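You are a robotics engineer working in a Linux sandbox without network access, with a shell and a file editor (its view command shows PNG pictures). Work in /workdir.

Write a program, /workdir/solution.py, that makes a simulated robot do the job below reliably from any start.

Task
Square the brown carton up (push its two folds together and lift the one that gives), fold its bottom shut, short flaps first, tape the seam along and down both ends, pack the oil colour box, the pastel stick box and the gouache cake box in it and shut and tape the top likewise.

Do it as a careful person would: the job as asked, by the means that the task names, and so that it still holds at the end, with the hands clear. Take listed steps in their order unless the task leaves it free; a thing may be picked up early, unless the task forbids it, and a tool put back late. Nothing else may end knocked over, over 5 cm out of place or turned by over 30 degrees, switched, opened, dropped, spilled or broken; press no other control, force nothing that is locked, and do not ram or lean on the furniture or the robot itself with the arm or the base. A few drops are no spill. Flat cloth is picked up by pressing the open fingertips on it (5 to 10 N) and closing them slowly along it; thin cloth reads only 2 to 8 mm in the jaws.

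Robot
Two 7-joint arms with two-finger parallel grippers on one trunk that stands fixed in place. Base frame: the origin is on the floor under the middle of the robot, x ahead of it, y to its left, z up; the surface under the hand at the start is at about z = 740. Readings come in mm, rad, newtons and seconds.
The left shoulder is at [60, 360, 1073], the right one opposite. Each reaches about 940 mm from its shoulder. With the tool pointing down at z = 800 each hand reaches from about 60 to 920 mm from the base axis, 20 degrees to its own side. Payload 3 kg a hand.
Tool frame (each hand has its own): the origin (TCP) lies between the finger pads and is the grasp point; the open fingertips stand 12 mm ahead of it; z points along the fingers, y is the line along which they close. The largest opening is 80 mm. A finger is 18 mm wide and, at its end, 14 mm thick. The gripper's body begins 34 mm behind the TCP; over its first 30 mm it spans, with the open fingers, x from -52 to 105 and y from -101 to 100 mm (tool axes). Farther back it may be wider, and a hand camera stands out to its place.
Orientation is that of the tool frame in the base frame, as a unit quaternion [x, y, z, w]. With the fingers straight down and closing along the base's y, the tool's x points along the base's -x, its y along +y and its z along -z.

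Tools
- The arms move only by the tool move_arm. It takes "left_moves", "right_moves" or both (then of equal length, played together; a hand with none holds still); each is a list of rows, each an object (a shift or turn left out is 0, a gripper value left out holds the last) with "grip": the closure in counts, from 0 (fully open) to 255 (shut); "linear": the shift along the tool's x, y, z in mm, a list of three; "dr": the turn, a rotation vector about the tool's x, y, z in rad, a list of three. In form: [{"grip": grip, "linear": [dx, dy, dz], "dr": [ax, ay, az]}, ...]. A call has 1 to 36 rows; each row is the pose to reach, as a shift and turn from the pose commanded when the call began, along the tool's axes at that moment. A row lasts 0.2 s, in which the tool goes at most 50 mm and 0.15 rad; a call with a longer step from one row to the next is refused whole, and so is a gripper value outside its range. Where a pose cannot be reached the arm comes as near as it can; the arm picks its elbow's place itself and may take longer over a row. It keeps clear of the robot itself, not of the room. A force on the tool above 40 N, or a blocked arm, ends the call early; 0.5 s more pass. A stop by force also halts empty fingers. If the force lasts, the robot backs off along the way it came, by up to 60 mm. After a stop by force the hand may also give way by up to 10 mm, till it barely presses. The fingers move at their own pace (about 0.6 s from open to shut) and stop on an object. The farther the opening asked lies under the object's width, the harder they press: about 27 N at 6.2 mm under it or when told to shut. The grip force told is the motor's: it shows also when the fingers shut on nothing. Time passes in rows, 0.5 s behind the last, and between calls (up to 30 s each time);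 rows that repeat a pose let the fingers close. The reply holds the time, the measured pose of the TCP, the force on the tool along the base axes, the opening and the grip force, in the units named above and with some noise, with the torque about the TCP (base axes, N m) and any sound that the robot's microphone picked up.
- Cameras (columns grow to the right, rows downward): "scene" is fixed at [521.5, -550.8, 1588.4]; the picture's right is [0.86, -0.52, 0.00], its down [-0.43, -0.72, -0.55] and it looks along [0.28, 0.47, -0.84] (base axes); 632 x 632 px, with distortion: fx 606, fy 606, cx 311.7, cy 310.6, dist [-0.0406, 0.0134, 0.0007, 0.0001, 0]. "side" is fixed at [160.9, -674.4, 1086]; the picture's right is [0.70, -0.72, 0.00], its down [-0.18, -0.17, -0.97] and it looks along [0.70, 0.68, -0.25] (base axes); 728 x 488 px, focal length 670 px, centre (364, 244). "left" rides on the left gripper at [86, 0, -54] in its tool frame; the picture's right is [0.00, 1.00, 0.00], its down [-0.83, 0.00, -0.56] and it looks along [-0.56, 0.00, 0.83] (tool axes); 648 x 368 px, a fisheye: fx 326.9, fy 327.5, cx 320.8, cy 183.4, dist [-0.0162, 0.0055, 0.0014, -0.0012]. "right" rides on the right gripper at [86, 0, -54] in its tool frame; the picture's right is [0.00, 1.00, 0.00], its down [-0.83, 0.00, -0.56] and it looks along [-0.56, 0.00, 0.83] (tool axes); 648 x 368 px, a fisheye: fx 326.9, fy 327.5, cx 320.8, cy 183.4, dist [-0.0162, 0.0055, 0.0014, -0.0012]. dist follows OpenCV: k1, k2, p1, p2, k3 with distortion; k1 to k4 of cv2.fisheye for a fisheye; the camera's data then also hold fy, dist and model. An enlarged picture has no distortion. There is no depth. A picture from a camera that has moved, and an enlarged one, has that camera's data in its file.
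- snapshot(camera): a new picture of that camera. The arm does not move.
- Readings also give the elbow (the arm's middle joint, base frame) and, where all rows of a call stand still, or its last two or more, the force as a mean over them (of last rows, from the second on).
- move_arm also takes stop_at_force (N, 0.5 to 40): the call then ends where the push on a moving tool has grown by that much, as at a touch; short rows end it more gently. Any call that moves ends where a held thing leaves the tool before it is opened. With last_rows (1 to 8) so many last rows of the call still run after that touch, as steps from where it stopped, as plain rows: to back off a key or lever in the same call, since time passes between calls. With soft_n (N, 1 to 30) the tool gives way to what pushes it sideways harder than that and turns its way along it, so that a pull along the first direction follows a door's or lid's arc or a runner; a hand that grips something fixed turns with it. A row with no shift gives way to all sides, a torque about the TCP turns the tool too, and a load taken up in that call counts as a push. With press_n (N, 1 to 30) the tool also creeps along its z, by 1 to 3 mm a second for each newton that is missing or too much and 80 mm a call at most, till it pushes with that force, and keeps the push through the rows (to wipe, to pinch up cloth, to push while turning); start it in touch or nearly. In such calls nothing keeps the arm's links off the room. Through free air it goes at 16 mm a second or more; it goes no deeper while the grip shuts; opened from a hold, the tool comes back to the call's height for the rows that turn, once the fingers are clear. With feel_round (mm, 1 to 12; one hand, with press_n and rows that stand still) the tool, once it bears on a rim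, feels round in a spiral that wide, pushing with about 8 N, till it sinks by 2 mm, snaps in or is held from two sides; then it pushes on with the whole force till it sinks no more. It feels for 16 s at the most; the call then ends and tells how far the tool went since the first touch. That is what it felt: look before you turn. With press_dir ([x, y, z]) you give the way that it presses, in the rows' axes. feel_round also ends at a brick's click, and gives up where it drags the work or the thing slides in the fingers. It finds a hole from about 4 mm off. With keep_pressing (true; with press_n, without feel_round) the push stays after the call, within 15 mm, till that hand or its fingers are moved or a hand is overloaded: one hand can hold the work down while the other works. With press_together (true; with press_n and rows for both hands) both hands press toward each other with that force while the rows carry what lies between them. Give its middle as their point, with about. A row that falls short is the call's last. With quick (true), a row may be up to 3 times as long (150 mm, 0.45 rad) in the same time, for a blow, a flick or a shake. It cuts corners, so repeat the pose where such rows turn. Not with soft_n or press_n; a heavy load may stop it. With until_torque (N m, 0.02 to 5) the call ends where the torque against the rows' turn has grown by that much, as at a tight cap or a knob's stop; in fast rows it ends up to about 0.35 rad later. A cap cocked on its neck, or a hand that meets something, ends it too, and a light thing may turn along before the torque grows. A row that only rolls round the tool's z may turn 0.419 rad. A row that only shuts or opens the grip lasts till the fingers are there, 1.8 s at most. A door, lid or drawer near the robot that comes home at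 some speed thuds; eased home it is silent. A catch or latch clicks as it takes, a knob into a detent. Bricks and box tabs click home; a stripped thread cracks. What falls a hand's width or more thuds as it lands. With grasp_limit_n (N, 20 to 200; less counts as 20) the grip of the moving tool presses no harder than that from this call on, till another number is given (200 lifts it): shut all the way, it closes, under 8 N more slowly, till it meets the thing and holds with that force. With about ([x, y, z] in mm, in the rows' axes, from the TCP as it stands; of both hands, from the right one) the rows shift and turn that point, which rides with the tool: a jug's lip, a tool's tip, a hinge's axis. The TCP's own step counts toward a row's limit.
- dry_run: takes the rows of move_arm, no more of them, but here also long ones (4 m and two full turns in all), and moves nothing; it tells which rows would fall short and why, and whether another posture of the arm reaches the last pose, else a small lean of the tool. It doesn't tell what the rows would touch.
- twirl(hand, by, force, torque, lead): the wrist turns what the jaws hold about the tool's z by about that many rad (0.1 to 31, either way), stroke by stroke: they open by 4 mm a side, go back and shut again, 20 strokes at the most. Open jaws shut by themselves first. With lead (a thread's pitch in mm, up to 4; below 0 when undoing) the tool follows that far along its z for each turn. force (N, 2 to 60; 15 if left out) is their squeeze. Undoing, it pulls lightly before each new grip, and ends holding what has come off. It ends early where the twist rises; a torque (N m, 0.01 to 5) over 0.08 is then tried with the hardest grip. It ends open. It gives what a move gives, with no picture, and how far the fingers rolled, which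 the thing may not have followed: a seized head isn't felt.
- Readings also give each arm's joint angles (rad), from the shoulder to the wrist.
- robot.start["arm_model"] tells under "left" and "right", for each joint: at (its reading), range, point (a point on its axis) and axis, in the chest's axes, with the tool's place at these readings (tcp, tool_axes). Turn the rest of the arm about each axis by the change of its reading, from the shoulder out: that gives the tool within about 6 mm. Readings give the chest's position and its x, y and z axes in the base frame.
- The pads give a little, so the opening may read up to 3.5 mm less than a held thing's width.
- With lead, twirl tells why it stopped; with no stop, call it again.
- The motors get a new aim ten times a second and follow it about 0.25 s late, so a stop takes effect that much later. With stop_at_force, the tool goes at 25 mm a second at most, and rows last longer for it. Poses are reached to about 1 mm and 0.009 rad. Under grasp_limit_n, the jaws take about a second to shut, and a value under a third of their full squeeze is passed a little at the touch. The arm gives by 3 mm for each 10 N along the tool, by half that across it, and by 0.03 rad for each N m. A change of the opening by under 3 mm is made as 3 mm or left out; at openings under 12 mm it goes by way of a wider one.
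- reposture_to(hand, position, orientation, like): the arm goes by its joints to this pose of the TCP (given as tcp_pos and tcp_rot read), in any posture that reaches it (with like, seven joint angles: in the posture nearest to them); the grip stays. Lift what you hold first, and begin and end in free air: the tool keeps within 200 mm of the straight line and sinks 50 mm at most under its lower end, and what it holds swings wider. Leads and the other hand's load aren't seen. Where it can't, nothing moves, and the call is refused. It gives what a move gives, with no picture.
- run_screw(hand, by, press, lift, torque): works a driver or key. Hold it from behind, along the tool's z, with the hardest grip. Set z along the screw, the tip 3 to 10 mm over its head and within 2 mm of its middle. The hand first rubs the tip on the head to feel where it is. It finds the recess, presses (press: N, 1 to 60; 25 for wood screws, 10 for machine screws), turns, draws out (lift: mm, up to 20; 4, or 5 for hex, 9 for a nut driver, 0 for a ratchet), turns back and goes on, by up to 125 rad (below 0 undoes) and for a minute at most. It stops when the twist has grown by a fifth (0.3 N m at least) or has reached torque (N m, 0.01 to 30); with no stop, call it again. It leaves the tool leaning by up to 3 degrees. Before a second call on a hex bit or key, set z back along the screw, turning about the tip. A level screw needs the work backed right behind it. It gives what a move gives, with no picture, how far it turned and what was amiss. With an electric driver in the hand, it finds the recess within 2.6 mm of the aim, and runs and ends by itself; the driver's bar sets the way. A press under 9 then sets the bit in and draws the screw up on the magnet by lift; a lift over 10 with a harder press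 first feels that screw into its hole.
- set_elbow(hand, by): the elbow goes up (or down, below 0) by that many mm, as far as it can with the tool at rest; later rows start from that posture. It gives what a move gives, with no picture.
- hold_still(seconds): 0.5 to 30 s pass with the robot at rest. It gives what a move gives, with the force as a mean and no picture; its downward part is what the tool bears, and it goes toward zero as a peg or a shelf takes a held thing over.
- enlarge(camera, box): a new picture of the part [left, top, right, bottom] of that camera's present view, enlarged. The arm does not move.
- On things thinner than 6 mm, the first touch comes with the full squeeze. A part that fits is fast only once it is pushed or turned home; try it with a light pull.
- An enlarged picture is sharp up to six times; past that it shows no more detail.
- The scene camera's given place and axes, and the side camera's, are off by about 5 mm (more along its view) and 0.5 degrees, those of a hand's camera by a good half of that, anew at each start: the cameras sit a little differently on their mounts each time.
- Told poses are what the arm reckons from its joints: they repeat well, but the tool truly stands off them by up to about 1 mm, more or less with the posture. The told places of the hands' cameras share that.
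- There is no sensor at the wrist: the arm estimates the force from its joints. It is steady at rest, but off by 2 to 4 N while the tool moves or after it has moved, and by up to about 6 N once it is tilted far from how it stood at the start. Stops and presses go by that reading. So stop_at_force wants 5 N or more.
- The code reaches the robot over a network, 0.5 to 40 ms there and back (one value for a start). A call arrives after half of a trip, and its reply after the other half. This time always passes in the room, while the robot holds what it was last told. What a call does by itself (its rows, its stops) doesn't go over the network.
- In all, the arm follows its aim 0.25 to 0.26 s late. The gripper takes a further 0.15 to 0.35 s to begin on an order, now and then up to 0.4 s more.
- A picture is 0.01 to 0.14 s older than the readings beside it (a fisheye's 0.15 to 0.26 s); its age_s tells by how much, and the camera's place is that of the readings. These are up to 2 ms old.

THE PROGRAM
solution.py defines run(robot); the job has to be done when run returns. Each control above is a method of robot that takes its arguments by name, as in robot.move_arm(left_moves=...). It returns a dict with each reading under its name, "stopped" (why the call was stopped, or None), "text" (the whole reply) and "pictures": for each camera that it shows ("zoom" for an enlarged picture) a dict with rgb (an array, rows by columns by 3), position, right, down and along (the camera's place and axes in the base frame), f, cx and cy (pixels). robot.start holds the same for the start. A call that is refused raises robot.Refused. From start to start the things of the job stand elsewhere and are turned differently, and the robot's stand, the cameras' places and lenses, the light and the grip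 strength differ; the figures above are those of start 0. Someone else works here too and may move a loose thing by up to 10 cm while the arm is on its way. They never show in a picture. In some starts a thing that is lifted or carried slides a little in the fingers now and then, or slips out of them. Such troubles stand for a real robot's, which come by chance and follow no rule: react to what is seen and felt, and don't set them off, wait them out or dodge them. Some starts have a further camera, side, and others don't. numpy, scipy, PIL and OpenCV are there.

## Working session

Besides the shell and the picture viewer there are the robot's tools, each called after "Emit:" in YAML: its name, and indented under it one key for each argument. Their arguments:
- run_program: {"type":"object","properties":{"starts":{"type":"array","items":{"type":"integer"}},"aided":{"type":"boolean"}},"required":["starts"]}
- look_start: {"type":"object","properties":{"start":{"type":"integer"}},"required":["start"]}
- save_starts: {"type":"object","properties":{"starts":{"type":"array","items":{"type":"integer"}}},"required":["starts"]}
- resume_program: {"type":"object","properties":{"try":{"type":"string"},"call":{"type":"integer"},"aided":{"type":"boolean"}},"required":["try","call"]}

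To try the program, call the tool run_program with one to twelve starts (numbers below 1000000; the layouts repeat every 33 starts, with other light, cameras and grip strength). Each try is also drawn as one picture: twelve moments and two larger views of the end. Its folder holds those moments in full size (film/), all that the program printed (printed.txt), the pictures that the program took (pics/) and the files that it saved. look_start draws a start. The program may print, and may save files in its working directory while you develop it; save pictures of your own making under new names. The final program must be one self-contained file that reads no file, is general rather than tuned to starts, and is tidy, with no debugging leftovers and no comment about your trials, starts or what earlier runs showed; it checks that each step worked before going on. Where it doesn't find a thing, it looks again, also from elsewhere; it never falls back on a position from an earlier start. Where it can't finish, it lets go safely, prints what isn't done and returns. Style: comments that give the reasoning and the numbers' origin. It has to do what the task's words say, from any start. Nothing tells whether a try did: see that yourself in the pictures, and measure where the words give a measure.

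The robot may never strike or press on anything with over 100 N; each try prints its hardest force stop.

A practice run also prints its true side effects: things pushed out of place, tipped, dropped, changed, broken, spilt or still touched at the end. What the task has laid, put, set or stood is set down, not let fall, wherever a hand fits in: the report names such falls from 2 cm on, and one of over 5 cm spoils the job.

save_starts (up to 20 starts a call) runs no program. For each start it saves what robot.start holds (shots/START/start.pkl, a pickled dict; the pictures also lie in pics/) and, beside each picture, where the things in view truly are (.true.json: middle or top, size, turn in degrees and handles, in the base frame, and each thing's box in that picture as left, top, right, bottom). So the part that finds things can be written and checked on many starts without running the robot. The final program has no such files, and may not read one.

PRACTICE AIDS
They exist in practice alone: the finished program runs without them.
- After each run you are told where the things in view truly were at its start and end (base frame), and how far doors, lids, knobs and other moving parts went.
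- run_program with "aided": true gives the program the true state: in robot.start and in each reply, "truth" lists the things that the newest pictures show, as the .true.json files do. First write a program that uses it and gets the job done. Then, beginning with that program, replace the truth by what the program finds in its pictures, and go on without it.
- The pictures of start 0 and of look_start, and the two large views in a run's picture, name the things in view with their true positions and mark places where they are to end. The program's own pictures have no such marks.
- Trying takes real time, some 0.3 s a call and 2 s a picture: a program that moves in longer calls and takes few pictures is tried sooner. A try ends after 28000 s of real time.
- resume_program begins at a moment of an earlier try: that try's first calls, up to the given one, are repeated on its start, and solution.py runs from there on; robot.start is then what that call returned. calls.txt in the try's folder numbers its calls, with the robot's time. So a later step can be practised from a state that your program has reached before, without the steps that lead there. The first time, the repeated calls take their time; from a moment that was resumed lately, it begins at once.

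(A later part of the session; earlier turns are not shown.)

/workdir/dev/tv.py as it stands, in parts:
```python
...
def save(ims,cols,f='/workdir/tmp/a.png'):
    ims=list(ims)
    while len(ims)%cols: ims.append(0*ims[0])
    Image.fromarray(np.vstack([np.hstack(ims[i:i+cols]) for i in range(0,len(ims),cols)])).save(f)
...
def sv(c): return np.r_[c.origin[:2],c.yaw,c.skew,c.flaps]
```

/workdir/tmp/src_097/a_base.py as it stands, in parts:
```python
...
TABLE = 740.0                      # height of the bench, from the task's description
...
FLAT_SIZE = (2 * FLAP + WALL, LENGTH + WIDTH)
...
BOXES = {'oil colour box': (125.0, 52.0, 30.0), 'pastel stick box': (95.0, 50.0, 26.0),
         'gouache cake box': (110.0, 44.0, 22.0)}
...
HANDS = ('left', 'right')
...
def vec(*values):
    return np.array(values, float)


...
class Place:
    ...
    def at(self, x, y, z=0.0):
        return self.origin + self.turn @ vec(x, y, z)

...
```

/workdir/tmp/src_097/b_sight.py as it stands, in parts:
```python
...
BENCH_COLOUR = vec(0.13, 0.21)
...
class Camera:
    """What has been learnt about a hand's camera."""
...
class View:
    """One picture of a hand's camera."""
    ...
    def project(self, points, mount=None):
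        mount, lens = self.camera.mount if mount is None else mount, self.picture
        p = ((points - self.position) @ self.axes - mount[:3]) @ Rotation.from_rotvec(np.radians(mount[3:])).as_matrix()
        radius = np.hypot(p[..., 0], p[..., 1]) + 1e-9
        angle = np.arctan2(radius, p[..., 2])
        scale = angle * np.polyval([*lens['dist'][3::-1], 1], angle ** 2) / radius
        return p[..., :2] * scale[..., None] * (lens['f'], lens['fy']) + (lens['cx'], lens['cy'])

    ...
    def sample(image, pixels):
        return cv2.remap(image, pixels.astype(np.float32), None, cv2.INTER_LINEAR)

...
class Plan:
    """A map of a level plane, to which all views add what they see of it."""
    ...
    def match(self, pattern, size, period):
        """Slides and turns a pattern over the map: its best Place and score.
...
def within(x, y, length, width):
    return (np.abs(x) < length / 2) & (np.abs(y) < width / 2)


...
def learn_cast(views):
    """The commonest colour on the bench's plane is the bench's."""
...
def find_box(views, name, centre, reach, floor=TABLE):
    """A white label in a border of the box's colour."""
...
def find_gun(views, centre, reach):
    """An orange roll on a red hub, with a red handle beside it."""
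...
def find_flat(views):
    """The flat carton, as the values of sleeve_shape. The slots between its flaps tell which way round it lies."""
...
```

View /workdir/runs/097_start525/film.png

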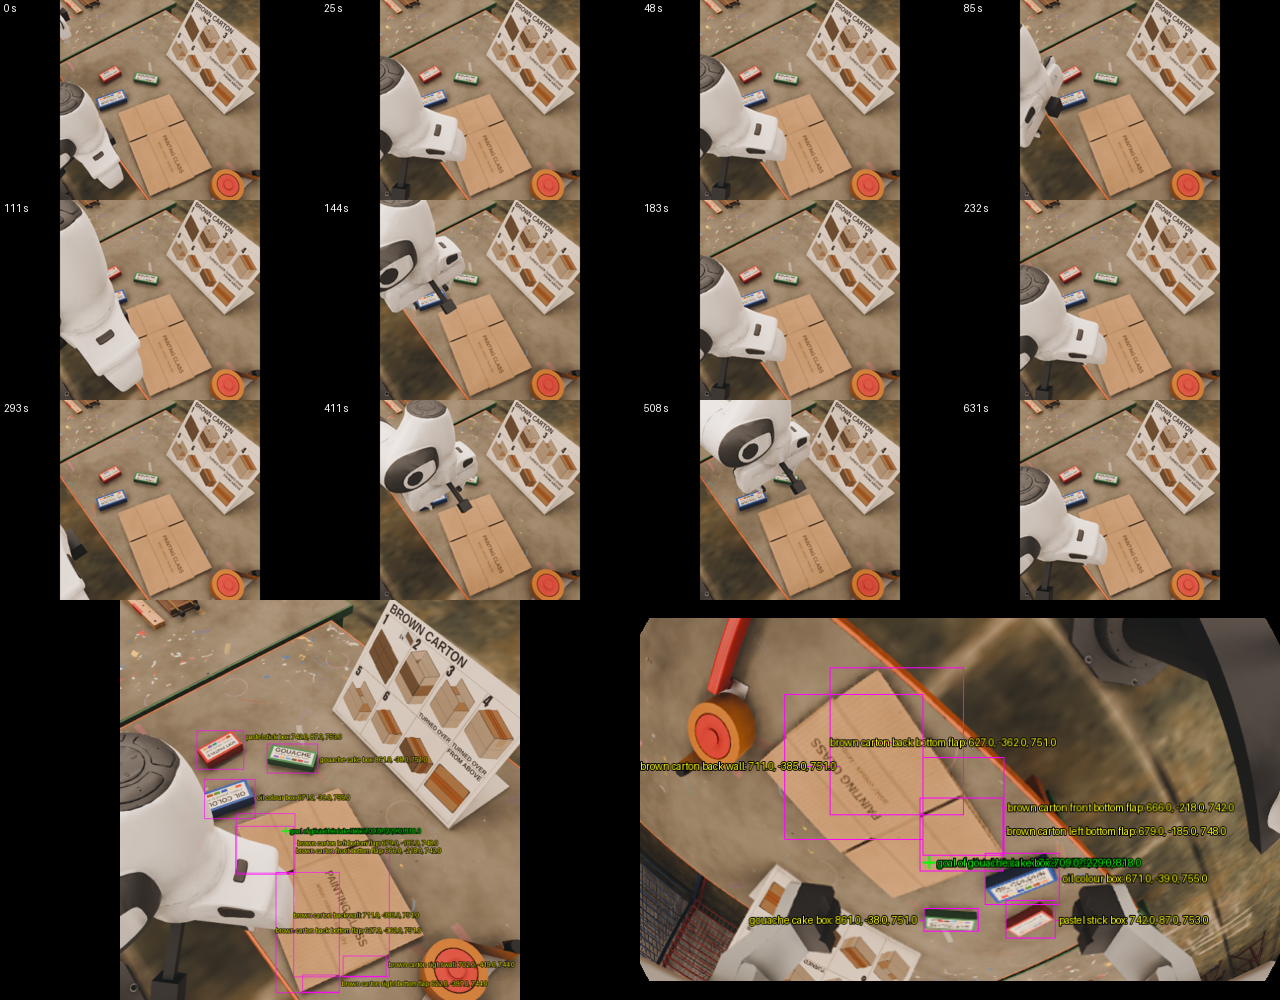

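```bash
cd /workdir && sed -n 1,420p src/b_sight.py
```

```text
# ---------------------------------------------------------------- pictures

# Colours are (log R/G, log G/B), which light and shade leave as they are; the values are measured in white light.
BENCH_COLOUR = vec(0.13, 0.21)
HUES = {'blue': vec(-0.75, -0.6), 'red': vec(1.1, 0.22), 'green': vec(-0.7, 0.4), 'orange': vec(0.54, 1.27),
        'rim': vec(0.7, 0.65)}
BOX_HUES = dict(zip(BOXES, ('blue', 'red', 'green')))


@dataclass
class Camera:
    """What has been learnt about a hand's camera."""
    mount: np.ndarray = field(default_factory=lambda: np.zeros(6))    # its true shift and turn, in its own axes
    cast: np.ndarray = field(default_factory=lambda: np.zeros(2))     # its colour cast


class View:
    """One picture of a hand's camera."""

    def __init__(self, picture, opening, camera):
        self.picture, self.camera = picture, camera
        self.position = np.array(picture['position'], float)
        self.axes = np.column_stack([picture[axis] for axis in ('right', 'down', 'along')])
        log = np.log(cv2.GaussianBlur(picture['rgb'].astype(np.float32), (0, 0), 0.8) + 4)
        self.light, self.colour = log.mean(axis=2), -np.diff(log, axis=2)
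        layers = np.dstack([self.light, self.colour])
        self.slopes = [cv2.Sobel(layers, -1, dx, 1 - dx, scale=1 / 8) for dx in (1, 0)]
        # The fingers stand in the picture's lowest quarter, 1.4 pixels to either side for each mm of the opening.
        v, u = np.indices(self.light.shape)
        u, v = u - picture['cx'], v - picture['cy']
        self.clear = (((v < 78) | (np.abs(u) < 1.4 * opening - 8)) & (np.hypot(u, v) < 330)).astype(np.float32)
        self.clear[:2] = self.clear[-2:] = self.clear[:, :2] = self.clear[:, -2:] = 0

    def project(self, points, mount=None):
        mount, lens = self.camera.mount if mount is None else mount, self.picture
        p = ((points - self.position) @ self.axes - mount[:3]) @ Rotation.from_rotvec(np.radians(mount[3:])).as_matrix()
        radius = np.hypot(p[..., 0], p[..., 1]) + 1e-9
        angle = np.arctan2(radius, p[..., 2])
        scale = angle * np.polyval([*lens['dist'][3::-1], 1], angle ** 2) / radius
        return p[..., :2] * scale[..., None] * (lens['f'], lens['fy']) + (lens['cx'], lens['cy'])

    @staticmethod
    def sample(image, pixels):
        return cv2.remap(image, pixels.astype(np.float32), None, cv2.INTER_LINEAR)

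    def likeness(self, kind):
        """From 0 to 1, how much each pixel looks like card, like a white label, or like one of the hues."""
        colour = self.colour - self.camera.cast
        red, yellow = colour[..., 0], colour[..., 1]
        if kind == 'card':            # the two add up to 0.34 on the bench, to 0.67 on card and to more in its shade
            score = np.minimum((red + yellow - 0.42) / 0.14, np.minimum(red - 0.1, yellow - 0.6 * red) / 0.08)
        elif kind == 'white':
            score = np.minimum(0.26 - np.abs(red) - np.abs(yellow), self.light - np.median(self.light) - 0.1) / 0.1
        else:
            hue = unit(HUES[kind])
            least = max(BENCH_COLOUR @ hue, 0) * 1.5      # the bench and the card are warm themselves
            score = (colour @ hue - 1.5 * np.abs(colour @ (-hue[1], hue[0])) - least) / 0.25
        return np.clip(score, 0, 1).astype(np.float32)


class Plan:
    """A map of a level plane, to which all views add what they see of it."""
    CELL = 3.0

    def __init__(self, views, centre, reach):
        x, y = np.meshgrid(*(c + np.arange(-r, r, self.CELL) for c, r in zip(centre, reach)), indexing='ij')
        self.points = np.dstack([x, y, np.full_like(x, centre[2])])
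        self.views = [(view, view.project(self.points)) for view in views]

    def layer(self, kind):
        seen = sum(view.sample(view.clear, pixels) for view, pixels in self.views)
        alike = sum(view.sample(view.likeness(kind) * view.clear, pixels) for view, pixels in self.views)
        return alike / np.maximum(seen, 1)

    def match(self, pattern, size, period):
        """Slides and turns a pattern over the map: its best Place and score.

        pattern(x, y) lists (kind, weight, region); the score adds up each kind's mean over its region by the weights.
        """
        cells = np.arange(-int(size / self.CELL), int(size / self.CELL) + 1) * self.CELL
        x, y = np.meshgrid(cells, cells, indexing='ij')
        layers = {kind: self.layer(kind) for kind, _, _ in pattern(x, y)}
        best = (None, -np.inf)
        for yaw in np.arange(-period / 2, period / 2, 5.0):
            cos, sin = cos_sin(yaw)
            kernels = dict.fromkeys(layers, 0)
            for kind, weight, region in pattern(cos * x + sin * y, cos * y - sin * x):
                kernels[kind] += weight * region / region.sum()
            score = sum(cv2.filter2D(layers[kind], -1, kernels[kind], borderType=cv2.BORDER_CONSTANT)
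                        for kind in layers)
            cell = np.unravel_index(np.argmax(score), score.shape)
            if score[cell] > best[1]:
                best = (Place(self.points[cell], yaw), score[cell])
        return best


def within(x, y, length, width):
    return (np.abs(x) < length / 2) & (np.abs(y) < width / 2)


# ---------------------------------------------------------------- shapes, and fitting them to pictures

@dataclass
class Shape:
    edges: np.ndarray                                                       # pairs of points
    faces: np.ndarray = field(default_factory=lambda: np.zeros((0, 4, 3)))  # parallelograms that hide what is behind

    def __add__(self, other):
        return Shape(np.concatenate([self.edges, other.edges]), np.concatenate([self.faces, other.faces]))

    def moved(self, origin, rotation):
        return Shape(origin + self.edges @ rotation.T, origin + self.faces @ rotation.T)

    def points(self, count):
        """That many points along each edge."""
        k = (np.arange(count)[:, None] + 0.5) / count
        return self.edges[:, None, 0] * (1 - k) + self.edges[:, None, 1] * k

    def hides(self, points, eye):
        corner, u, v = self.faces[:, 0], self.faces[:, 1] - self.faces[:, 0], self.faces[:, 3] - self.faces[:, 0]
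        to_face = np.linalg.inv(np.stack([u, v, np.cross(u, v) / np.linalg.norm(np.cross(u, v), axis=1)[:, None]], 2))
        start = np.einsum('fij,fj->fi', to_face, eye - corner)
        rays = np.einsum('fij,...j->...fi', to_face, points - eye)
        crosses = start[:, 2] * (start + rays)[..., 2] < -0.5 * np.abs(start[:, 2])      # and ends 0.5 mm behind it
        hit = start[:, :2] - rays[..., :2] * (start[:, 2] / np.where(crosses, rays[..., 2], 1))[..., None]
        return (crosses & (np.abs(hit - 0.5) < 0.5).all(axis=-1)).any(axis=-1)


def sides(polygons):
    polygons = np.asarray(polygons, float)
    return np.stack([polygons, np.roll(polygons, -1, axis=-2)], axis=-2).reshape(-1, 2, 3)


def rectangle(length, width):
    return vec((1, 1, 0), (-1, 1, 0), (-1, -1, 0), (1, -1, 0)) * vec(length, width, 0) / 2


def carton_shape(skew, upper, lower):
    """Both faces of the walls and flaps, in the axes of Standing; the flaps' angles are in its order."""
    along, across = vec(LENGTH / 2, 0, 0), rot('z', skew) @ vec(0, WIDTH / 2, 0)
    faces = []
    for middle, half, drop, top, bottom in zip((-along, along, -across, across), (across, across, along, along),
                                               (SHORT_DROP, SHORT_DROP, 0, 0), upper, lower):
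        out = unit(vec(half[1], -half[0], 0))
        out *= np.sign(out @ middle)
        middle, slotted = middle + out * CARD / 2, half - 3 * unit(half)
        panels = [(middle - drop * UP, (2 * drop - WALL) * UP, half)]
        for hinge, way, (cos, sin) in ((-drop, UP, cos_sin(top)), (drop - WALL, -UP, cos_sin(bottom))):
            panels.append((middle + hinge * UP, FLAP * (cos * way - sin * out), slotted))
        for hinge, reach, side in panels:
            corners = vec(hinge - side, hinge + side, hinge + side + reach, hinge - side + reach)
            normal = unit(np.cross(side, reach)) * CARD / 2
            faces += [corners + normal, corners - normal]
    return Shape(sides(faces), np.array(faces))


def standing_shape(values, rim):
    """The carton on end, from x, y, yaw, skew and the four upper flaps' angles."""
    lower = np.full(4, 90 if rim == RIM_UPRIGHT else 0)
    return carton_shape(values[3], values[4:8], lower).moved(vec(*values[:2], rim), rot('z', values[2]))


def sleeve_shape(values):
    """The carton on a long wall, from that wall's x, y and yaw and the angle to which it is open, 2 when flat."""
    cos, sin = cos_sin(values[3])
    shape = carton_shape(90 - values[3], np.zeros(4), np.zeros(4))
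    shape = shape.moved(vec(WALL / 2, -WIDTH / 2 * cos, CARD + WIDTH / 2 * sin), np.roll(np.eye(3), 1, axis=0))
    return shape.moved(vec(*values[:2], TABLE), rot('z', values[2]))


def block(length, width, height):
    """A cuboid whose top lies about the origin."""
    top = rectangle(length, width)
    walls = np.concatenate([sides(top), sides(top)[:, ::-1] - height * UP], axis=1)
    return Shape(np.concatenate([walls[:, :2], walls[:, 1:3], walls[:, 2:]]), np.concatenate([[top], walls]))


def box_shape(values, name, floor=TABLE):
    """A box and the label on it, which leaves a border of about 7."""
    length, width, height = BOXES[name]
    shape = block(length, width, height) + Shape(sides(rectangle(0.89 * length, 0.78 * width)))
    return shape.moved(vec(*values[:2], floor + height), rot('z', values[2]))


def gun_shape(values):
    """The outer and inner rim of the roll, and the handle."""
    shape = Shape(sides([disc(GUN_ROLL, radius, GUN_ROLL[2]) for radius in (54, 38.5)]))
    shape += block(126, 21, 36).moved(vec(-90, GUN_GRIP[1], 18), np.eye(3))
    return shape.moved(vec(*values[:2], GUN_LEVEL), rot('z', values[2]))


def disc(centre, radius, *levels):
    ring = np.column_stack([*cos_sin(np.arange(0, 360, 30)), np.zeros(12)]) * 1.023      # its chords' mean radius is 1
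    return np.vstack([centre * vec(1, 1, 0) + radius * ring + z * UP for z in levels])


GUN_PARTS = {'handle': block(126, 22, 36).moved(vec(-90, GUN_GRIP[1], 18), np.eye(3)).edges.reshape(-1, 3),
             'roller': disc(GUN_ROLLER, ROLLER_RADIUS, -25, 25), 'roll': disc(GUN_ROLL, 54, -25, 25),
             'upper hub': disc(GUN_ROLL, 38, 25), 'lower hub': disc(GUN_ROLL, 38, -25),
             'plate': vec((-45, -32, -29), (-45, 19, -29), (45, 19, -29), (150, -45, -29), (140, -62, -29))}
# How it can come to rest, as (roll, pitch): on its plate, plate up, on roller and handle, and upside down on the roll
# of tape, with the handle on the bench, propped up by something, or in the air.
GUN_RESTS = [(0, 0), (180, 0), (90, -7), (-90, -22), (-90, 10), (-90, 50)]


def gun_on_bench(roll, turn):
    """The origin of the gun when it touches the bench, turned so and with the middle of its roll over that point."""
    origin = vec(*roll[:2], 0) - turn @ (GUN_ROLL * vec(1, 1, 0))
    return vec(*origin[:2], TABLE - (np.vstack(list(GUN_PARTS.values())) @ turn[2]).min())


PIECES = 5       # each edge is looked for in so many pieces


def edge_profiles(view, shape, reach):
    """For each piece of an edge that is in sight: which it is, its normal and its length in the picture, and how
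    plain an edge (0 to 1) the picture has there at each whole offset along that normal, out to `reach` pixels."""
    pixels = view.project(shape.points(PIECES * 4)).reshape(-1, 4, 2)
    run = pixels[:, 3] - pixels[:, 0]
    length = np.linalg.norm(run, axis=1) + 1e-9
    seen = (view.sample(view.clear, pixels).min(axis=1) > 0.99) & (length > 1)
    seen[seen] = ~shape.hides(shape.points(PIECES).reshape(-1, 3)[seen], view.position)
    pieces = np.flatnonzero(seen)
    if not len(pieces):
        return pieces, np.zeros((0, 2)), np.zeros(0), np.zeros((0, 2 * reach + 1))
    normals = run[seen, ::-1] * (-1, 1) / length[seen, None]
    probes = pixels[seen][:, None] + np.arange(-reach, reach + 1)[:, None, None] * normals[:, None, None]
    probes = probes.reshape(len(pieces), -1, 2)
    along_u, along_v = (view.sample(slope, probes).reshape(len(pieces), -1, 4, 3).mean(axis=2) for slope in view.slopes)
    slope = np.linalg.norm(along_u * normals[:, :1, None] + along_v * normals[:, 1:, None], axis=2)
    return pieces, normals, length[seen], slope ** 2 / (slope ** 2 + 0.04 ** 2)     # grain makes about 0.01 a pixel


def support(views, shape, reach=1):
    """How well, from 0 to 1, the pictures bear out the shape's edges."""
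    profiles = [edge_profiles(view, shape, reach)[2:] for view in views]
    borne_out = sum(length @ plain.max(axis=1) for length, plain in profiles)
    return borne_out / (sum(length.sum() for length, _ in profiles) + 50)


def fit(views, make_shape, start, slack, reaches=(10, 7, 5, 3, 3, 2), cameras=()):
    """Moves a shape's edges onto the pictures' (Gauss-Newton, with a narrowing search for each piece's edge).

    slack is how far each value may be off at the start. The mounts of the given cameras are fitted along with them.
    """
    count = len(start)
    start = np.concatenate([start, *(camera.mount for camera in cameras)])
    slack = np.concatenate([slack, *([2.5, 2.5, 4, 0.3, 0.3, 0.3] for _ in cameras)])
    values, nudges = start.copy(), 0.05 * np.eye(len(start))
    mounts = {id(camera): slice(count + 6 * i, count + 6 * i + 6) for i, camera in enumerate(cameras)}
    for reach in reaches:
        shape = make_shape(values[:count])
        middles = [make_shape((values + nudge)[:count]).points(PIECES).reshape(-1, 3) if nudge[:count].any()
                   else shape.points(PIECES).reshape(-1, 3) for nudge in (0 * values, *nudges)]
        rows = []
        for view in views:
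            pieces, normals, length, plain = edge_profiles(view, shape, reach + 1)
            before, middle, after = plain[:, :-2], plain[:, 1:-1], plain[:, 2:]
            offsets = np.arange(-reach, reach + 1)
            peaks = middle * (middle > before) * (middle >= after) * np.exp(-(offsets / reach) ** 2)
            best = np.arange(len(pieces)), peaks.argmax(axis=1)
            offset = offsets[best[1]] + (after - before)[best] / (2 * (2 * middle - before - after)[best].clip(1e-6))
            mount = mounts.get(id(view.camera))
            pixels = [view.project(points[pieces], None if mount is None else (values + nudge)[mount])
                      for points, nudge in zip(middles, (0 * values, *nudges))]
            slopes = np.einsum('vpi,pi->pv', np.array(pixels[1:]) - pixels[0], normals) / 0.05
            rows.append((slopes, offset.clip(-reach, reach), peaks[best] * np.minimum(length / 20, 1)))
        slopes, offset, weight = (np.concatenate(part) for part in zip(*rows))
        step = 0 * values
        for width in (reach, reach / 2, reach / 3, reach / 3):
            weighted = slopes.T * weight / (1 + ((offset - slopes @ step) / width) ** 2) ** 2
            step = np.linalg.solve(weighted @ slopes + np.diag(slack ** -2.0),
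                                   weighted @ offset + (start - values) / slack ** 2)
        values = values + step
        for camera in cameras:
            camera.mount = values[mounts[id(camera)]]
    return values[:count]


def descend(misfit, start, steps, tries):
    """The values near the start with the least misfit, which is counted in pixels."""
    simplex = np.vstack([start, start + np.diag(steps)])
    return minimize(misfit, start, method='Nelder-Mead',
                    options={'initial_simplex': simplex, 'xatol': 1.0, 'fatol': 20.0, 'maxfev': tries}).x


def match_outline(views, make_shape, start, steps):
    """Moves a shape until it covers most of what looks like card, and least else. It works from far off."""
    maps = [cv2.resize((view.likeness('card') - 0.5) * view.clear, None, fx=0.5, fy=0.5, interpolation=cv2.INTER_AREA)
            for view in views]

    def misfit(values):
        borders = Shape(sides(make_shape(values).faces[::2])).points(4).reshape(-1, 16, 3)
        total = 0.0
        for view, card in zip(views, maps):
            covered = np.zeros(card.shape, np.uint8)
            for border in view.project(borders):
                cv2.fillPoly(covered, [np.int32(border * 8)], 1, shift=4)
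            total -= card[covered > 0].sum()
        return total

    return descend(misfit, start, steps, 200)


def as_values(place):
    return vec(*place.origin[:2], place.yaw)


def as_place(values, height):
    return Place(vec(*values[:2], height), values[2])


# ---------------------------------------------------------------- finding the things

def learn_cast(views):
    """The commonest colour on the bench's plane is the bench's."""
    plan = Plan(views, vec(720, -50, TABLE), (170, 600))
    colours = np.concatenate([view.sample(view.colour, pixels)[view.sample(view.clear, pixels) > 0.99]
                              for view, pixels in plan.views])
    colour = np.percentile(colours, 30, axis=0)
    for _ in range(5):
        colour = np.median(colours[np.abs(colours - colour).max(axis=1) < 0.06], axis=0)
    return colour - BENCH_COLOUR


def find_rims(views):
    """The x of the bench's front edge and the y of its left end, from its orange edge band."""
    plan = Plan(views, vec(650, 100, TABLE), (300, 600))
    rim, x, y = plan.layer('rim'), plan.points[:, 0, 0], plan.points[0, :, 1]
    front = x[np.argmax(rim[:, y < 200].mean(axis=1))]
    left = y[np.argmax(rim[x > front + 20].mean(axis=0) * (y > 150))]
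    return front, left


def find_box(views, name, centre, reach, floor=TABLE):
    """A white label in a border of the box's colour."""
    (length, width, height), hue = BOXES[name], BOX_HUES[name]

    def pattern(x, y):
        label = within(x, y, length - 14, width - 14)
        return [(hue, 1, within(x, y, length, width) & ~label), (hue, -0.7, label), ('white', 0.5, label)]

    place, score = Plan(views, vec(*centre[:2], floor + height), reach).match(pattern, 70, 180)
    if score < 0.4:
        return None
    values = fit(views, lambda v: box_shape(v, name, floor), as_values(place), vec(4, 4, 4), (5, 4, 3, 2))
    return as_place(values, floor + height)


def find_gun(views, centre, reach):
    """An orange roll on a red hub, with a red handle beside it."""
    def pattern(x, y):
        radius = np.hypot(x, y)
        return [('orange', 0.4, (radius > 40) & (radius < 54)), ('red', 0.3, radius < 37),
                ('red', 0.3, within(x + GUN_ROLL[0] + 90, y + GUN_ROLL[1] - GUN_GRIP[1], 120, 22))]

    roll, score = Plan(views, vec(*centre[:2], GUN_LEVEL + 20), reach).match(pattern, 190, 360)
    if score < 0.65:
        return None
    start = as_values(Place(roll.at(*-GUN_ROLL), roll.yaw))
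    return as_place(fit(views, gun_shape, start, vec(6, 6, 5), (8, 6, 4, 3, 2)), GUN_LEVEL)


def spot_gun(views, centre, reach):
    """Roughly where the roll of a fallen gun is and which way the gun points, by each view, the plainest first."""
    def pattern(x, y):
        return [('orange', 0.4, np.hypot(x, y) < 60), ('red', 0.3, np.hypot(x, y) < 40),
                ('red', 0.8, within(x + 130, y, 100, 30)), ('red', -0.4, within(x + 130, y, 100, 110))]

    found = [Plan([view], vec(*centre[:2], GUN_LEVEL + 10), reach).match(pattern, 190, 360) for view in views]
    return [place for place, _ in sorted(found, key=lambda result: -result[1])]


def find_fallen_gun(views, guesses):
    """Paints the gun into the pictures in each way that it can rest, and keeps what covers most red and orange.

    The result is the Place of its roll, its turn within that, and the share of the painting that the pictures bear out.
    """
    even = 0.3        # the share from which painting pays: glare may take the colour from half of the gun
    maps = [(np.dstack([np.full_like(view.clear, even), view.likeness('red'), view.likeness('orange')]) - even)
            * view.clear[..., None] for view in views]

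    def resting(values, roll):
        return rot('y', values[3] if abs(roll) == 90 else 0) @ rot('x', roll)

    def cover(values, roll):
        turn = rot('z', values[2]) @ resting(values, roll)
        origin = gun_on_bench(values, turn)
        total = area = 0.0
        for view, colours in zip(views, maps):
            layers = [('handle', 1), ('roller', 2), ('roll', 2)]
            from_above = (view.position - origin) @ turn[:, 2] > 0
            layers += [('upper hub', 1)] if from_above else [('lower hub', 1), ('plate', 0)]
            canvas = np.zeros(view.clear.shape, np.uint8)
            for part, colour in layers:
                pixels = view.project(origin + GUN_PARTS[part] @ turn.T)
                cv2.fillConvexPoly(canvas, cv2.convexHull(np.int32(pixels * 16)), colour, shift=4)
            rows, columns = np.nonzero(canvas)
            total += colours[rows, columns, canvas[rows, columns]].sum()
            area += view.clear[rows, columns].sum()
        return total, area

    def improve(values, roll, steps):
        values = descend(lambda v: -cover(v, roll)[0], values, steps, 120)
        return cover(values, roll), values, roll

    rough = [improve(np.r_[as_values(guess), pitch], roll, vec(25, 25, 12, 3))
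             for guess in guesses for roll, pitch in GUN_RESTS]
    rough.sort(key=lambda result: result[0])
    (total, area), values, roll = max((improve(values, roll, vec(-8, -8, -5, 8)) for _, values, roll in rough[-4:]),
                                      key=lambda result: result[0])
    return as_place(values, TABLE), resting(values, roll), (total + even * area) / (area + 500)


def find_flat(views):
    """The flat carton, as the values of sleeve_shape. The slots between its flaps tell which way round it lies."""
    def pattern(x, y):
        inside = within(x, y, *FLAT_SIZE)
```

```bash
cd /workdir && ls dev; cat dev/tv.py | head -60; cat runs/097_start525/pics/004_left.json | head -c 700
```

```text
b_truth.py
callat
cam.py
cf.py
cf2.py
cl.py
e1.py
ed.py
ends.py
env.py
fg.py
final
fl.py
gn.py
kin.py
last.sh
lg
lib0.py
m
mk.sh
mock.py
mont.py
ob.py
pk.py
pr
rec.py
slips.py
sq.py
summ.py
t_card.py
tail.py
tfg.py
tp.py
tq.py
tv.py
unused.py
x1.py
x2.py
x3.py
x4.py
# offline test harness for the vision
import pickle,glob,sys,time,json
from PIL import Image
exec(open('/workdir/src/a_base.py').read()); exec(open('/workdir/src/b_sight.py').read())
np.set_printoptions(precision=1,suppress=True,linewidth=200)
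def obs(run,kind='*'): return [(f.split('/')[-1][:-4],pickle.load(open(f,'rb'))) for f in sorted(glob.glob(f'/workdir/runs/{run}/obs/*_{kind}.pkl'))]
def views_of(o,cams): return [View(p,p.get('opening',80),cams[p['hand']]) for p in o['pics']]
def unplain(x):
    if isinstance(x, tuple) and len(x) == 3 and isinstance(x[0], str) and x[0] == '@': return globals()[x[1]](**x[2])
    return x
def overlay(view,shape,scale=1.5,text=''):
    im=cv2.resize(view.picture['rgb'],None,fx=scale,fy=scale,interpolation=cv2.INTER_CUBIC)
    P=shape.points(20).reshape(-1,3); P=P[~shape.hides(P,view.position)]
    for u,v in (view.project(P)+.5)*scale-.5:
        if 0<=u<im.shape[1]-1 and 0<=v<im.shape[0]-1: im[int(round(v)),int(round(u))]=(0,255,255)
    cv2.putText(im,text,(3,14),0,.5,(255,255,0)); return im
def save(ims,cols,f='/workdir/tmp/a.png'):
    ims=list(ims)
    while len(ims)%cols: ims.append(0*ims[0])
    Image.fromarray(np.vstack([np.hstack(ims[i:i+cols]) for i in range(0,len(ims),cols)])).save(f)
def true_standing(T,guess):
    P=lambda n: vec(*T['brown carton'+n]['centre'])
    if 'brown carton' not in T or 'brown carton back wall' not in T: return None
    f,k=P(''),P(' back wall'); c=(f+k)/2; es=(f-k)*np.sign((f-k)[1])
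    yaw=wrap(T['brown carton']['yaw'],0,180); end='bottom' if c[2]>830 else 'top'
    out=Standing(vec(c[0],c[1],RIM_INVERTED if end=='bottom' else RIM_UPRIGHT),yaw,wrap(bearing(es)-90-yaw),np.full(4,np.nan))
    for w in ('right','left','back','front'):
        t=T.get(f'brown carton {w} {end} flap')
        if t: p=out.local(vec(*t['pivot'])); out.flaps[int(p[0]>0) if w in ('right','left') else 2+int(p[1]>0)]=t['now']
    return out
def sv(c): return np.r_[c.origin[:2],c.yaw,c.skew,c.flaps]
{"position": [470.5, 9.5, 1154.7], "right": [-0.819, 0.5738, -0.0026], "down": [0.4723, 0.6766, 0.565], "along": [0.326, 0.4616, -0.825], "f": 326.9, "cx": 320.8, "cy": 183.4, "fy": 327.5, "dist": [-0.0162, 0.0055, 0.0014, -0.0012], "model": "fisheye", "age_s": 0.175}
```

```bash
cd /workdir && sed -n 420,500p src/b_sight.py; cat > dev/sv.py <<'E'
# offline survey on a run's pictures: python3 dev/sv.py RUNDIR [round]
exec(open('/workdir/dev/tv.py').read())
def load(f,cams):
    p=json.load(open(f[:-4]+'.json')); p['rgb']=np.array(Image.open(f).convert('RGB'))
    return View(p,80,cams['left' if 'left' in f.split('/')[-1] else 'right'])
def survey_views(d,k=0):
    cams={h:Camera() for h in HANDS}
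    fs=[f for f in sorted(glob.glob(d+'/pics/*.png')) if not f.split('/')[-1].startswith('000') and ('left' in f.split('/')[-1] or 'right' in f.split('/')[-1])][6*k:6*k+6]
    V=[load(f,cams) for f in fs]
    for c in cams.values(): c.cast=learn_cast([v for v in V if v.camera is c])
    return V,cams
if __name__=='__main__':
    BENCH=(vec(720,-50),(300,720))
    _m=Plan.match
    def m(self,*a):
        r=_m(self,*a); print('   match',r[0].origin,r[0].yaw,round(float(r[1]),2)); return r
    Plan.match=m
    for k in range(int(sys.argv[2]) if len(sys.argv)>2 else 1):
        V,cams=survey_views('/workdir/runs/'+sys.argv[1],k)
        print('cast',[np.round(c.cast,2).tolist() for c in cams.values()])
        print('flat',find_flat(V)); print('gun',find_gun(V,*BENCH))
        for n in BOXES: print(n,find_box(V,n,*BENCH))
    save([v.picture['rgb'] for v in V],2)
E
python3 dev/sv.py 097_start525 2
```

```text
        inside = within(x, y, *FLAT_SIZE)
        return [('card', 1, inside), ('card', -0.5, within(x, y, FLAT_SIZE[0] + 40, FLAT_SIZE[1] + 40) & ~inside)]

    place, score = Plan(views, vec(720, -120, TABLE + 9), (380, 540)).match(pattern, 250, 180)
    if score < 0.55:
        return None
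    ways = [Place(place.origin, place.yaw + turn) for turn in (0, 180)]
    fits = [fit(views, sleeve_shape, vec(*way.at(0, WIDTH / 2)[:2], wrap(way.yaw), 2), vec(8, 8, 4, 0.05))
            for way in ways]
    return min(fits, key=lambda values: slot_brightness(views, values))


def slot_brightness(views, values):
    wall = as_place(values, TABLE + 11)
    slots = np.array([[wall.at(x, LENGTH / 2 - WIDTH + y) for y in np.arange(-6, 6.5)]
                      for x in (-110, -90, -70, 70, 90, 110)])
    total = 0.0
    for view in views:
        pixels = view.project(slots)
        light = view.sample(view.light, pixels)[view.sample(view.clear, pixels).min(axis=1) > 0.99]
        total += (light.min(axis=1) - light.max(axis=1)).sum()
    return total


def find_sleeve(views, guess):
    """The opened carton on its long wall, as the values of sleeve_shape."""
    starts = [guess] + [match_outline(views, sleeve_shape, vec(*guess[:3], angle), vec(20, 20, 8, 10))
                        for angle in (5, 35, 70)]
    fits = [fit(views, sleeve_shape, start, vec(10, 10, 5, 6)) for start in starts]
    return max(fits, key=lambda values: support(views, sleeve_shape(values)))


def find_shut(views, guess):
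    """The carton on end with its upper flaps down, and its support; none if the dark inside shows between them."""
    def shape(values):
        return standing_shape(np.r_[values, 0, 90, 90, 90, 90], guess.origin[2])

    starts = as_values(guess), match_outline(views, shape, as_values(guess), vec(20, 20, 8))
    values = max((fit(views, shape, start, vec(10, 10, 5)) for start in starts), key=lambda v: support(views, shape(v)))
    carton = Standing(vec(*values[:2], guess.origin[2]), values[2], 0.0, np.full(4, 90.0))
    spots = np.array([[carton.at(x, y, CARD / 2) for x in (0, 10, 20)] for y in (-55, -45, -35, 35, 45, 55)])
    even = all(np.ptp(np.median(view.sample(view.light, view.project(spots)), axis=1)) < 0.4 for view in views)
    return carton, even * support(views, shape(values))


def find_standing(views, guess):
    """The carton on end, and its support."""
    rim, flaps = guess.origin[2], np.array(guess.flaps, float)
    if flaps.min() == 90:
        carton, score = find_shut(views, guess)
        if score:
            return carton, score
        flaps = vec(60, 60, 45, 45)       # as they spring back

    def shape(values):
        return standing_shape(values, rim)

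    def settle(start):
        values = fit(views, shape, np.r_[start, flaps], vec(10, 10, 5, 5, 2, 2, 2, 2), (10, 7, 5))
        for index in (6, 7, 4, 5):        # a flap may stand anywhere, so it is swung through its whole range
            tries = [np.where(np.arange(8) == index, angle, values) for angle in np.arange(-44, 90, 4.0)]
            values = max(tries, key=lambda v: support(views, shape(v), 2) - 3e-4 * abs(v[index] - flaps[index - 4]))
        values = fit(views, shape, values, vec(5, 5, 3, 3, 4, 4, 4, 4), (6, 4, 3, 2))
        return values, support(views, shape(values))

    start = np.r_[as_values(guess), guess.skew]
    rough = match_outline(views, lambda v: shape(np.r_[v, flaps]), start, vec(20, 20, 8, 8))
    values, score = max(map(settle, (start, rough)), key=lambda result: result[1])
    return Standing(vec(*values[:2], rim), values[2], values[3], values[4:]), score


def shows_tape(view, carton, stations):
    """For each (x, z) on the shut carton's middle line, whether it is redder than the card beside it.

    Tape adds 0.07 to log R/G where it glares and 0.25 where it does not.
    """
    across = rot('z', carton.skew)[:, 1]
    points = np.array([[carton.at(*(vec(x, 0, z) + y * across)) for y in (-12, -7, 7, 12, -52, -42, 42, 52)]
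                       for x, z in stations])
    pixels = view.project(points)
    red = view.sample(view.colour, pixels)[..., 0]
cast [[0.06, 0.06], [0.01, 0.03]]
   match [ 724. -306.  749.] -10.0 0.33
flat None
   match [ 789. -602.  789.] 5.0 0.81
gun Place(origin=array([ 755.7, -616. ,  769. ]), yaw=np.float64(8.130968895634648))
   match [672. -38. 770.] -15.0 0.9
oil colour box Place(origin=array([672.4, -39.4, 770. ]), yaw=np.float64(-15.415368074832841))
   match [744.  88. 766.] -5.0 0.91
pastel stick box Place(origin=array([744. ,  87.5, 766. ]), yaw=np.float64(-1.7133276296224762))
   match [861. -38. 762.] -50.0 0.88
gouache cake box Place(origin=array([863.3, -37.2, 762. ]), yaw=np.float64(-51.35466254812995))
cast [[0.06, 0.06], [0.01, 0.03]]
   match [ 727. -306.  749.] -10.0 0.31
flat None
   match [ 789. -602.  789.] 5.0 0.77
gun Place(origin=array([ 755.2, -615.9,  769. ]), yaw=np.float64(8.224295039626838))
   match [672. -38. 770.] -15.0 0.91
oil colour box Place(origin=array([672.5, -39.2, 770. ]), yaw=np.float64(-15.206410497551573))
   match [744.  88. 766.] -5.0 0.93
pastel stick box Place(origin=array([743.8,  87.8, 766. ]), yaw=np.float64(-1.791177643138419))
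   match [861. -38. 762.] -50.0 0.86
gouache cake box Place(origin=array([862.9, -36.8, 762. ]), yaw=np.float64(-51.4550978644112))
```

```bash
cd /workdir && cat > dev/cc.py <<'E'
# card vs bench colours in the survey views of all runs
import re,os
from concurrent.futures import ProcessPoolExecutor
src=open('/workdir/dev/sv.py').read().split("if __name__")[0]; exec(src)
def one(d):
    try:
        V,cams=survey_views(d)
        if len(V)<6: return None
        def pattern(x, y):
            inside = within(x, y, *FLAT_SIZE)
            return [('card', 1, inside), ('card', -0.5, within(x, y, FLAT_SIZE[0] + 40, FLAT_SIZE[1] + 40) & ~inside)]
        place, score = Plan(V, vec(720, -120, TABLE + 9), (380, 540)).match(pattern, 250, 180)
        P=np.array([[place.at(x,y) for x in np.arange(-90,91,6.)] for y in np.arange(-150,151,6.)])
        out=[]
        for c in cams.values():
            C=np.concatenate([v.sample(v.colour,v.project(P))[v.sample(v.clear,v.project(P))>.99] for v in V if v.camera is c])
            out.append((np.median(C,0)-c.cast-BENCH_COLOUR) if len(C)>200 else vec(np.nan,np.nan))
        return d.split('/')[-1],float(score),[np.round(c.cast,2).tolist() for c in cams.values()],np.round(out,2).tolist()
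    except Exception as e: return d,repr(e)
if __name__=='__main__':
    ds=[d for r in sys.argv[1:] for d in sorted(glob.glob(f'/workdir/runs/{r}_start*'))]
    with ProcessPoolExecutor(4) as ex: R=[r for r in ex.map(one,ds) if r]
    for r in sorted(R,key=lambda r:r[1] if len(r)>2 else -1): print(r[0],round(r[1],2) if len(r)>2 else r[1],*r[2:])
E
nproc; time python3 dev/cc.py 075 076 083 088 089 090 097 2>&1 | awk 'NR<=22 || NR%6==0'
```

```text
2
097_start525 0.33 [[0.06, 0.06], [0.01, 0.03]] [[0.08, 0.05], [0.08, 0.06]]
075_start204 0.57 [[0.03, 0.02], [0.03, -0.01]] [[-0.04, 0.17], [0.13, 0.18]]
075_start214 0.64 [[0.03, 0.04], [0.05, 0.04]] [[0.09, 0.07], [0.11, 0.11]]
090_start513 0.65 [[-0.04, -0.01], [0.02, 0.02]] [[0.09, 0.09], [0.1, 0.1]]
097_start526 0.69 [[0.02, -0.02], [0.03, -0.03]] [[0.1, 0.09], [0.1, 0.1]]
090_start514 0.69 [[0.01, 0.0], [0.0, -0.0]] [[0.11, 0.11], [0.11, 0.11]]
076_start261 0.69 [[0.1, 0.04], [-0.0, -0.05]] [[0.09, 0.09], [0.1, 0.11]]
088_start443 0.71 [[-0.02, -0.05], [-0.03, -0.09]] [[0.1, 0.09], [0.1, 0.1]]
089_start509 0.72 [[0.03, 0.01], [0.04, 0.01]] [[0.1, 0.09], [0.1, 0.1]]
088_start429 0.74 [[0.0, -0.02], [0.01, -0.04]] [[0.1, 0.11], [0.1, 0.11]]
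097_start532 0.78 [[0.01, -0.06], [-0.02, -0.09]] [[0.1, 0.1], [0.11, 0.12]]
089_start505 0.82 [[-0.04, -0.09], [-0.03, -0.09]] [[0.11, 0.12], [0.11, 0.13]]
083_start407 0.83 [[-0.06, -0.09], [-0.08, -0.1]] [[0.12, 0.12], [0.12, 0.13]]
089_start501 0.83 [[0.02, -0.01], [0.01, -0.02]] [[0.12, 0.15], [0.13, 0.15]]
088_start456 0.83 [[-0.02, -0.04], [-0.06, -0.1]] [[0.11, 0.11], [0.13, 0.15]]
088_start435 0.83 [[0.01, 0.0], [0.07, 0.05]] [[0.13, 0.17], [0.14, 0.18]]
088_start459 0.84 [[-0.05, -0.0], [0.02, -0.01]] [[0.16, 0.21], [0.16, 0.22]]
076_start262 0.84 [[0.05, 0.02], [0.06, 0.01]] [[0.12, 0.16], [0.13, 0.17]]
090_start512 0.84 [[-0.0, -0.09], [-0.06, -0.15]] [[0.12, 0.13], [0.12, 0.14]]
097_start533 0.85 [[0.0, -0.03], [0.07, -0.01]] [[0.12, 0.14], [0.12, 0.15]]
089_start507 0.85 [[0.03, -0.02], [-0.02, -0.06]] [[0.12, 0.14], [0.12, 0.15]]
089_start510 0.85 [[0.04, 0.05], [-0.0, 0.02]] [[0.16, 0.23], [0.17, 0.24]]
083_start414 0.85 [[0.09, 0.09], [0.05, 0.08]] [[0.14, 0.2], [0.15, 0.22]]
088_start438 0.86 [[0.0, -0.0], [-0.03, -0.03]] [[0.16, 0.22], [0.17, 0.22]]
090_start516 0.86 [[0.03, -0.02], [0.02, -0.02]] [[0.1, 0.13], [0.11, 0.14]]
090_start521 0.87 [[0.03, 0.03], [0.0, -0.03]] [[0.13, 0.17], [0.14, 0.18]]
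075_start202 0.87 [[0.05, 0.01], [0.01, 0.01]] [[0.15, 0.2], [0.15, 0.21]]
075_start210 0.88 [[0.02, -0.0], [-0.02, -0.02]] [[0.14, 0.18], [0.14, 0.2]]
089_start500 0.88 [[0.01, -0.01], [0.0, -0.03]] [[0.16, 0.2], [0.15, 0.21]]
075_start217 0.89 [[0.02, -0.05], [-0.02, -0.08]] [[0.17, 0.23], [0.18, 0.24]]
097_start535 0.9 [[-0.03, -0.04], [-0.04, -0.04]] [[0.14, 0.17], [0.14, 0.17]]
097_start530 0.91 [[0.05, 0.02], [-0.01, -0.04]] [[0.15, 0.2], [0.15, 0.2]]
075_start211 0.92 [[0.04, 0.02], [0.01, -0.03]] [[0.12, 0.16], [0.13, 0.17]]
real	0m40.284s
user	1m9.466s
sys	0m8.815s
```

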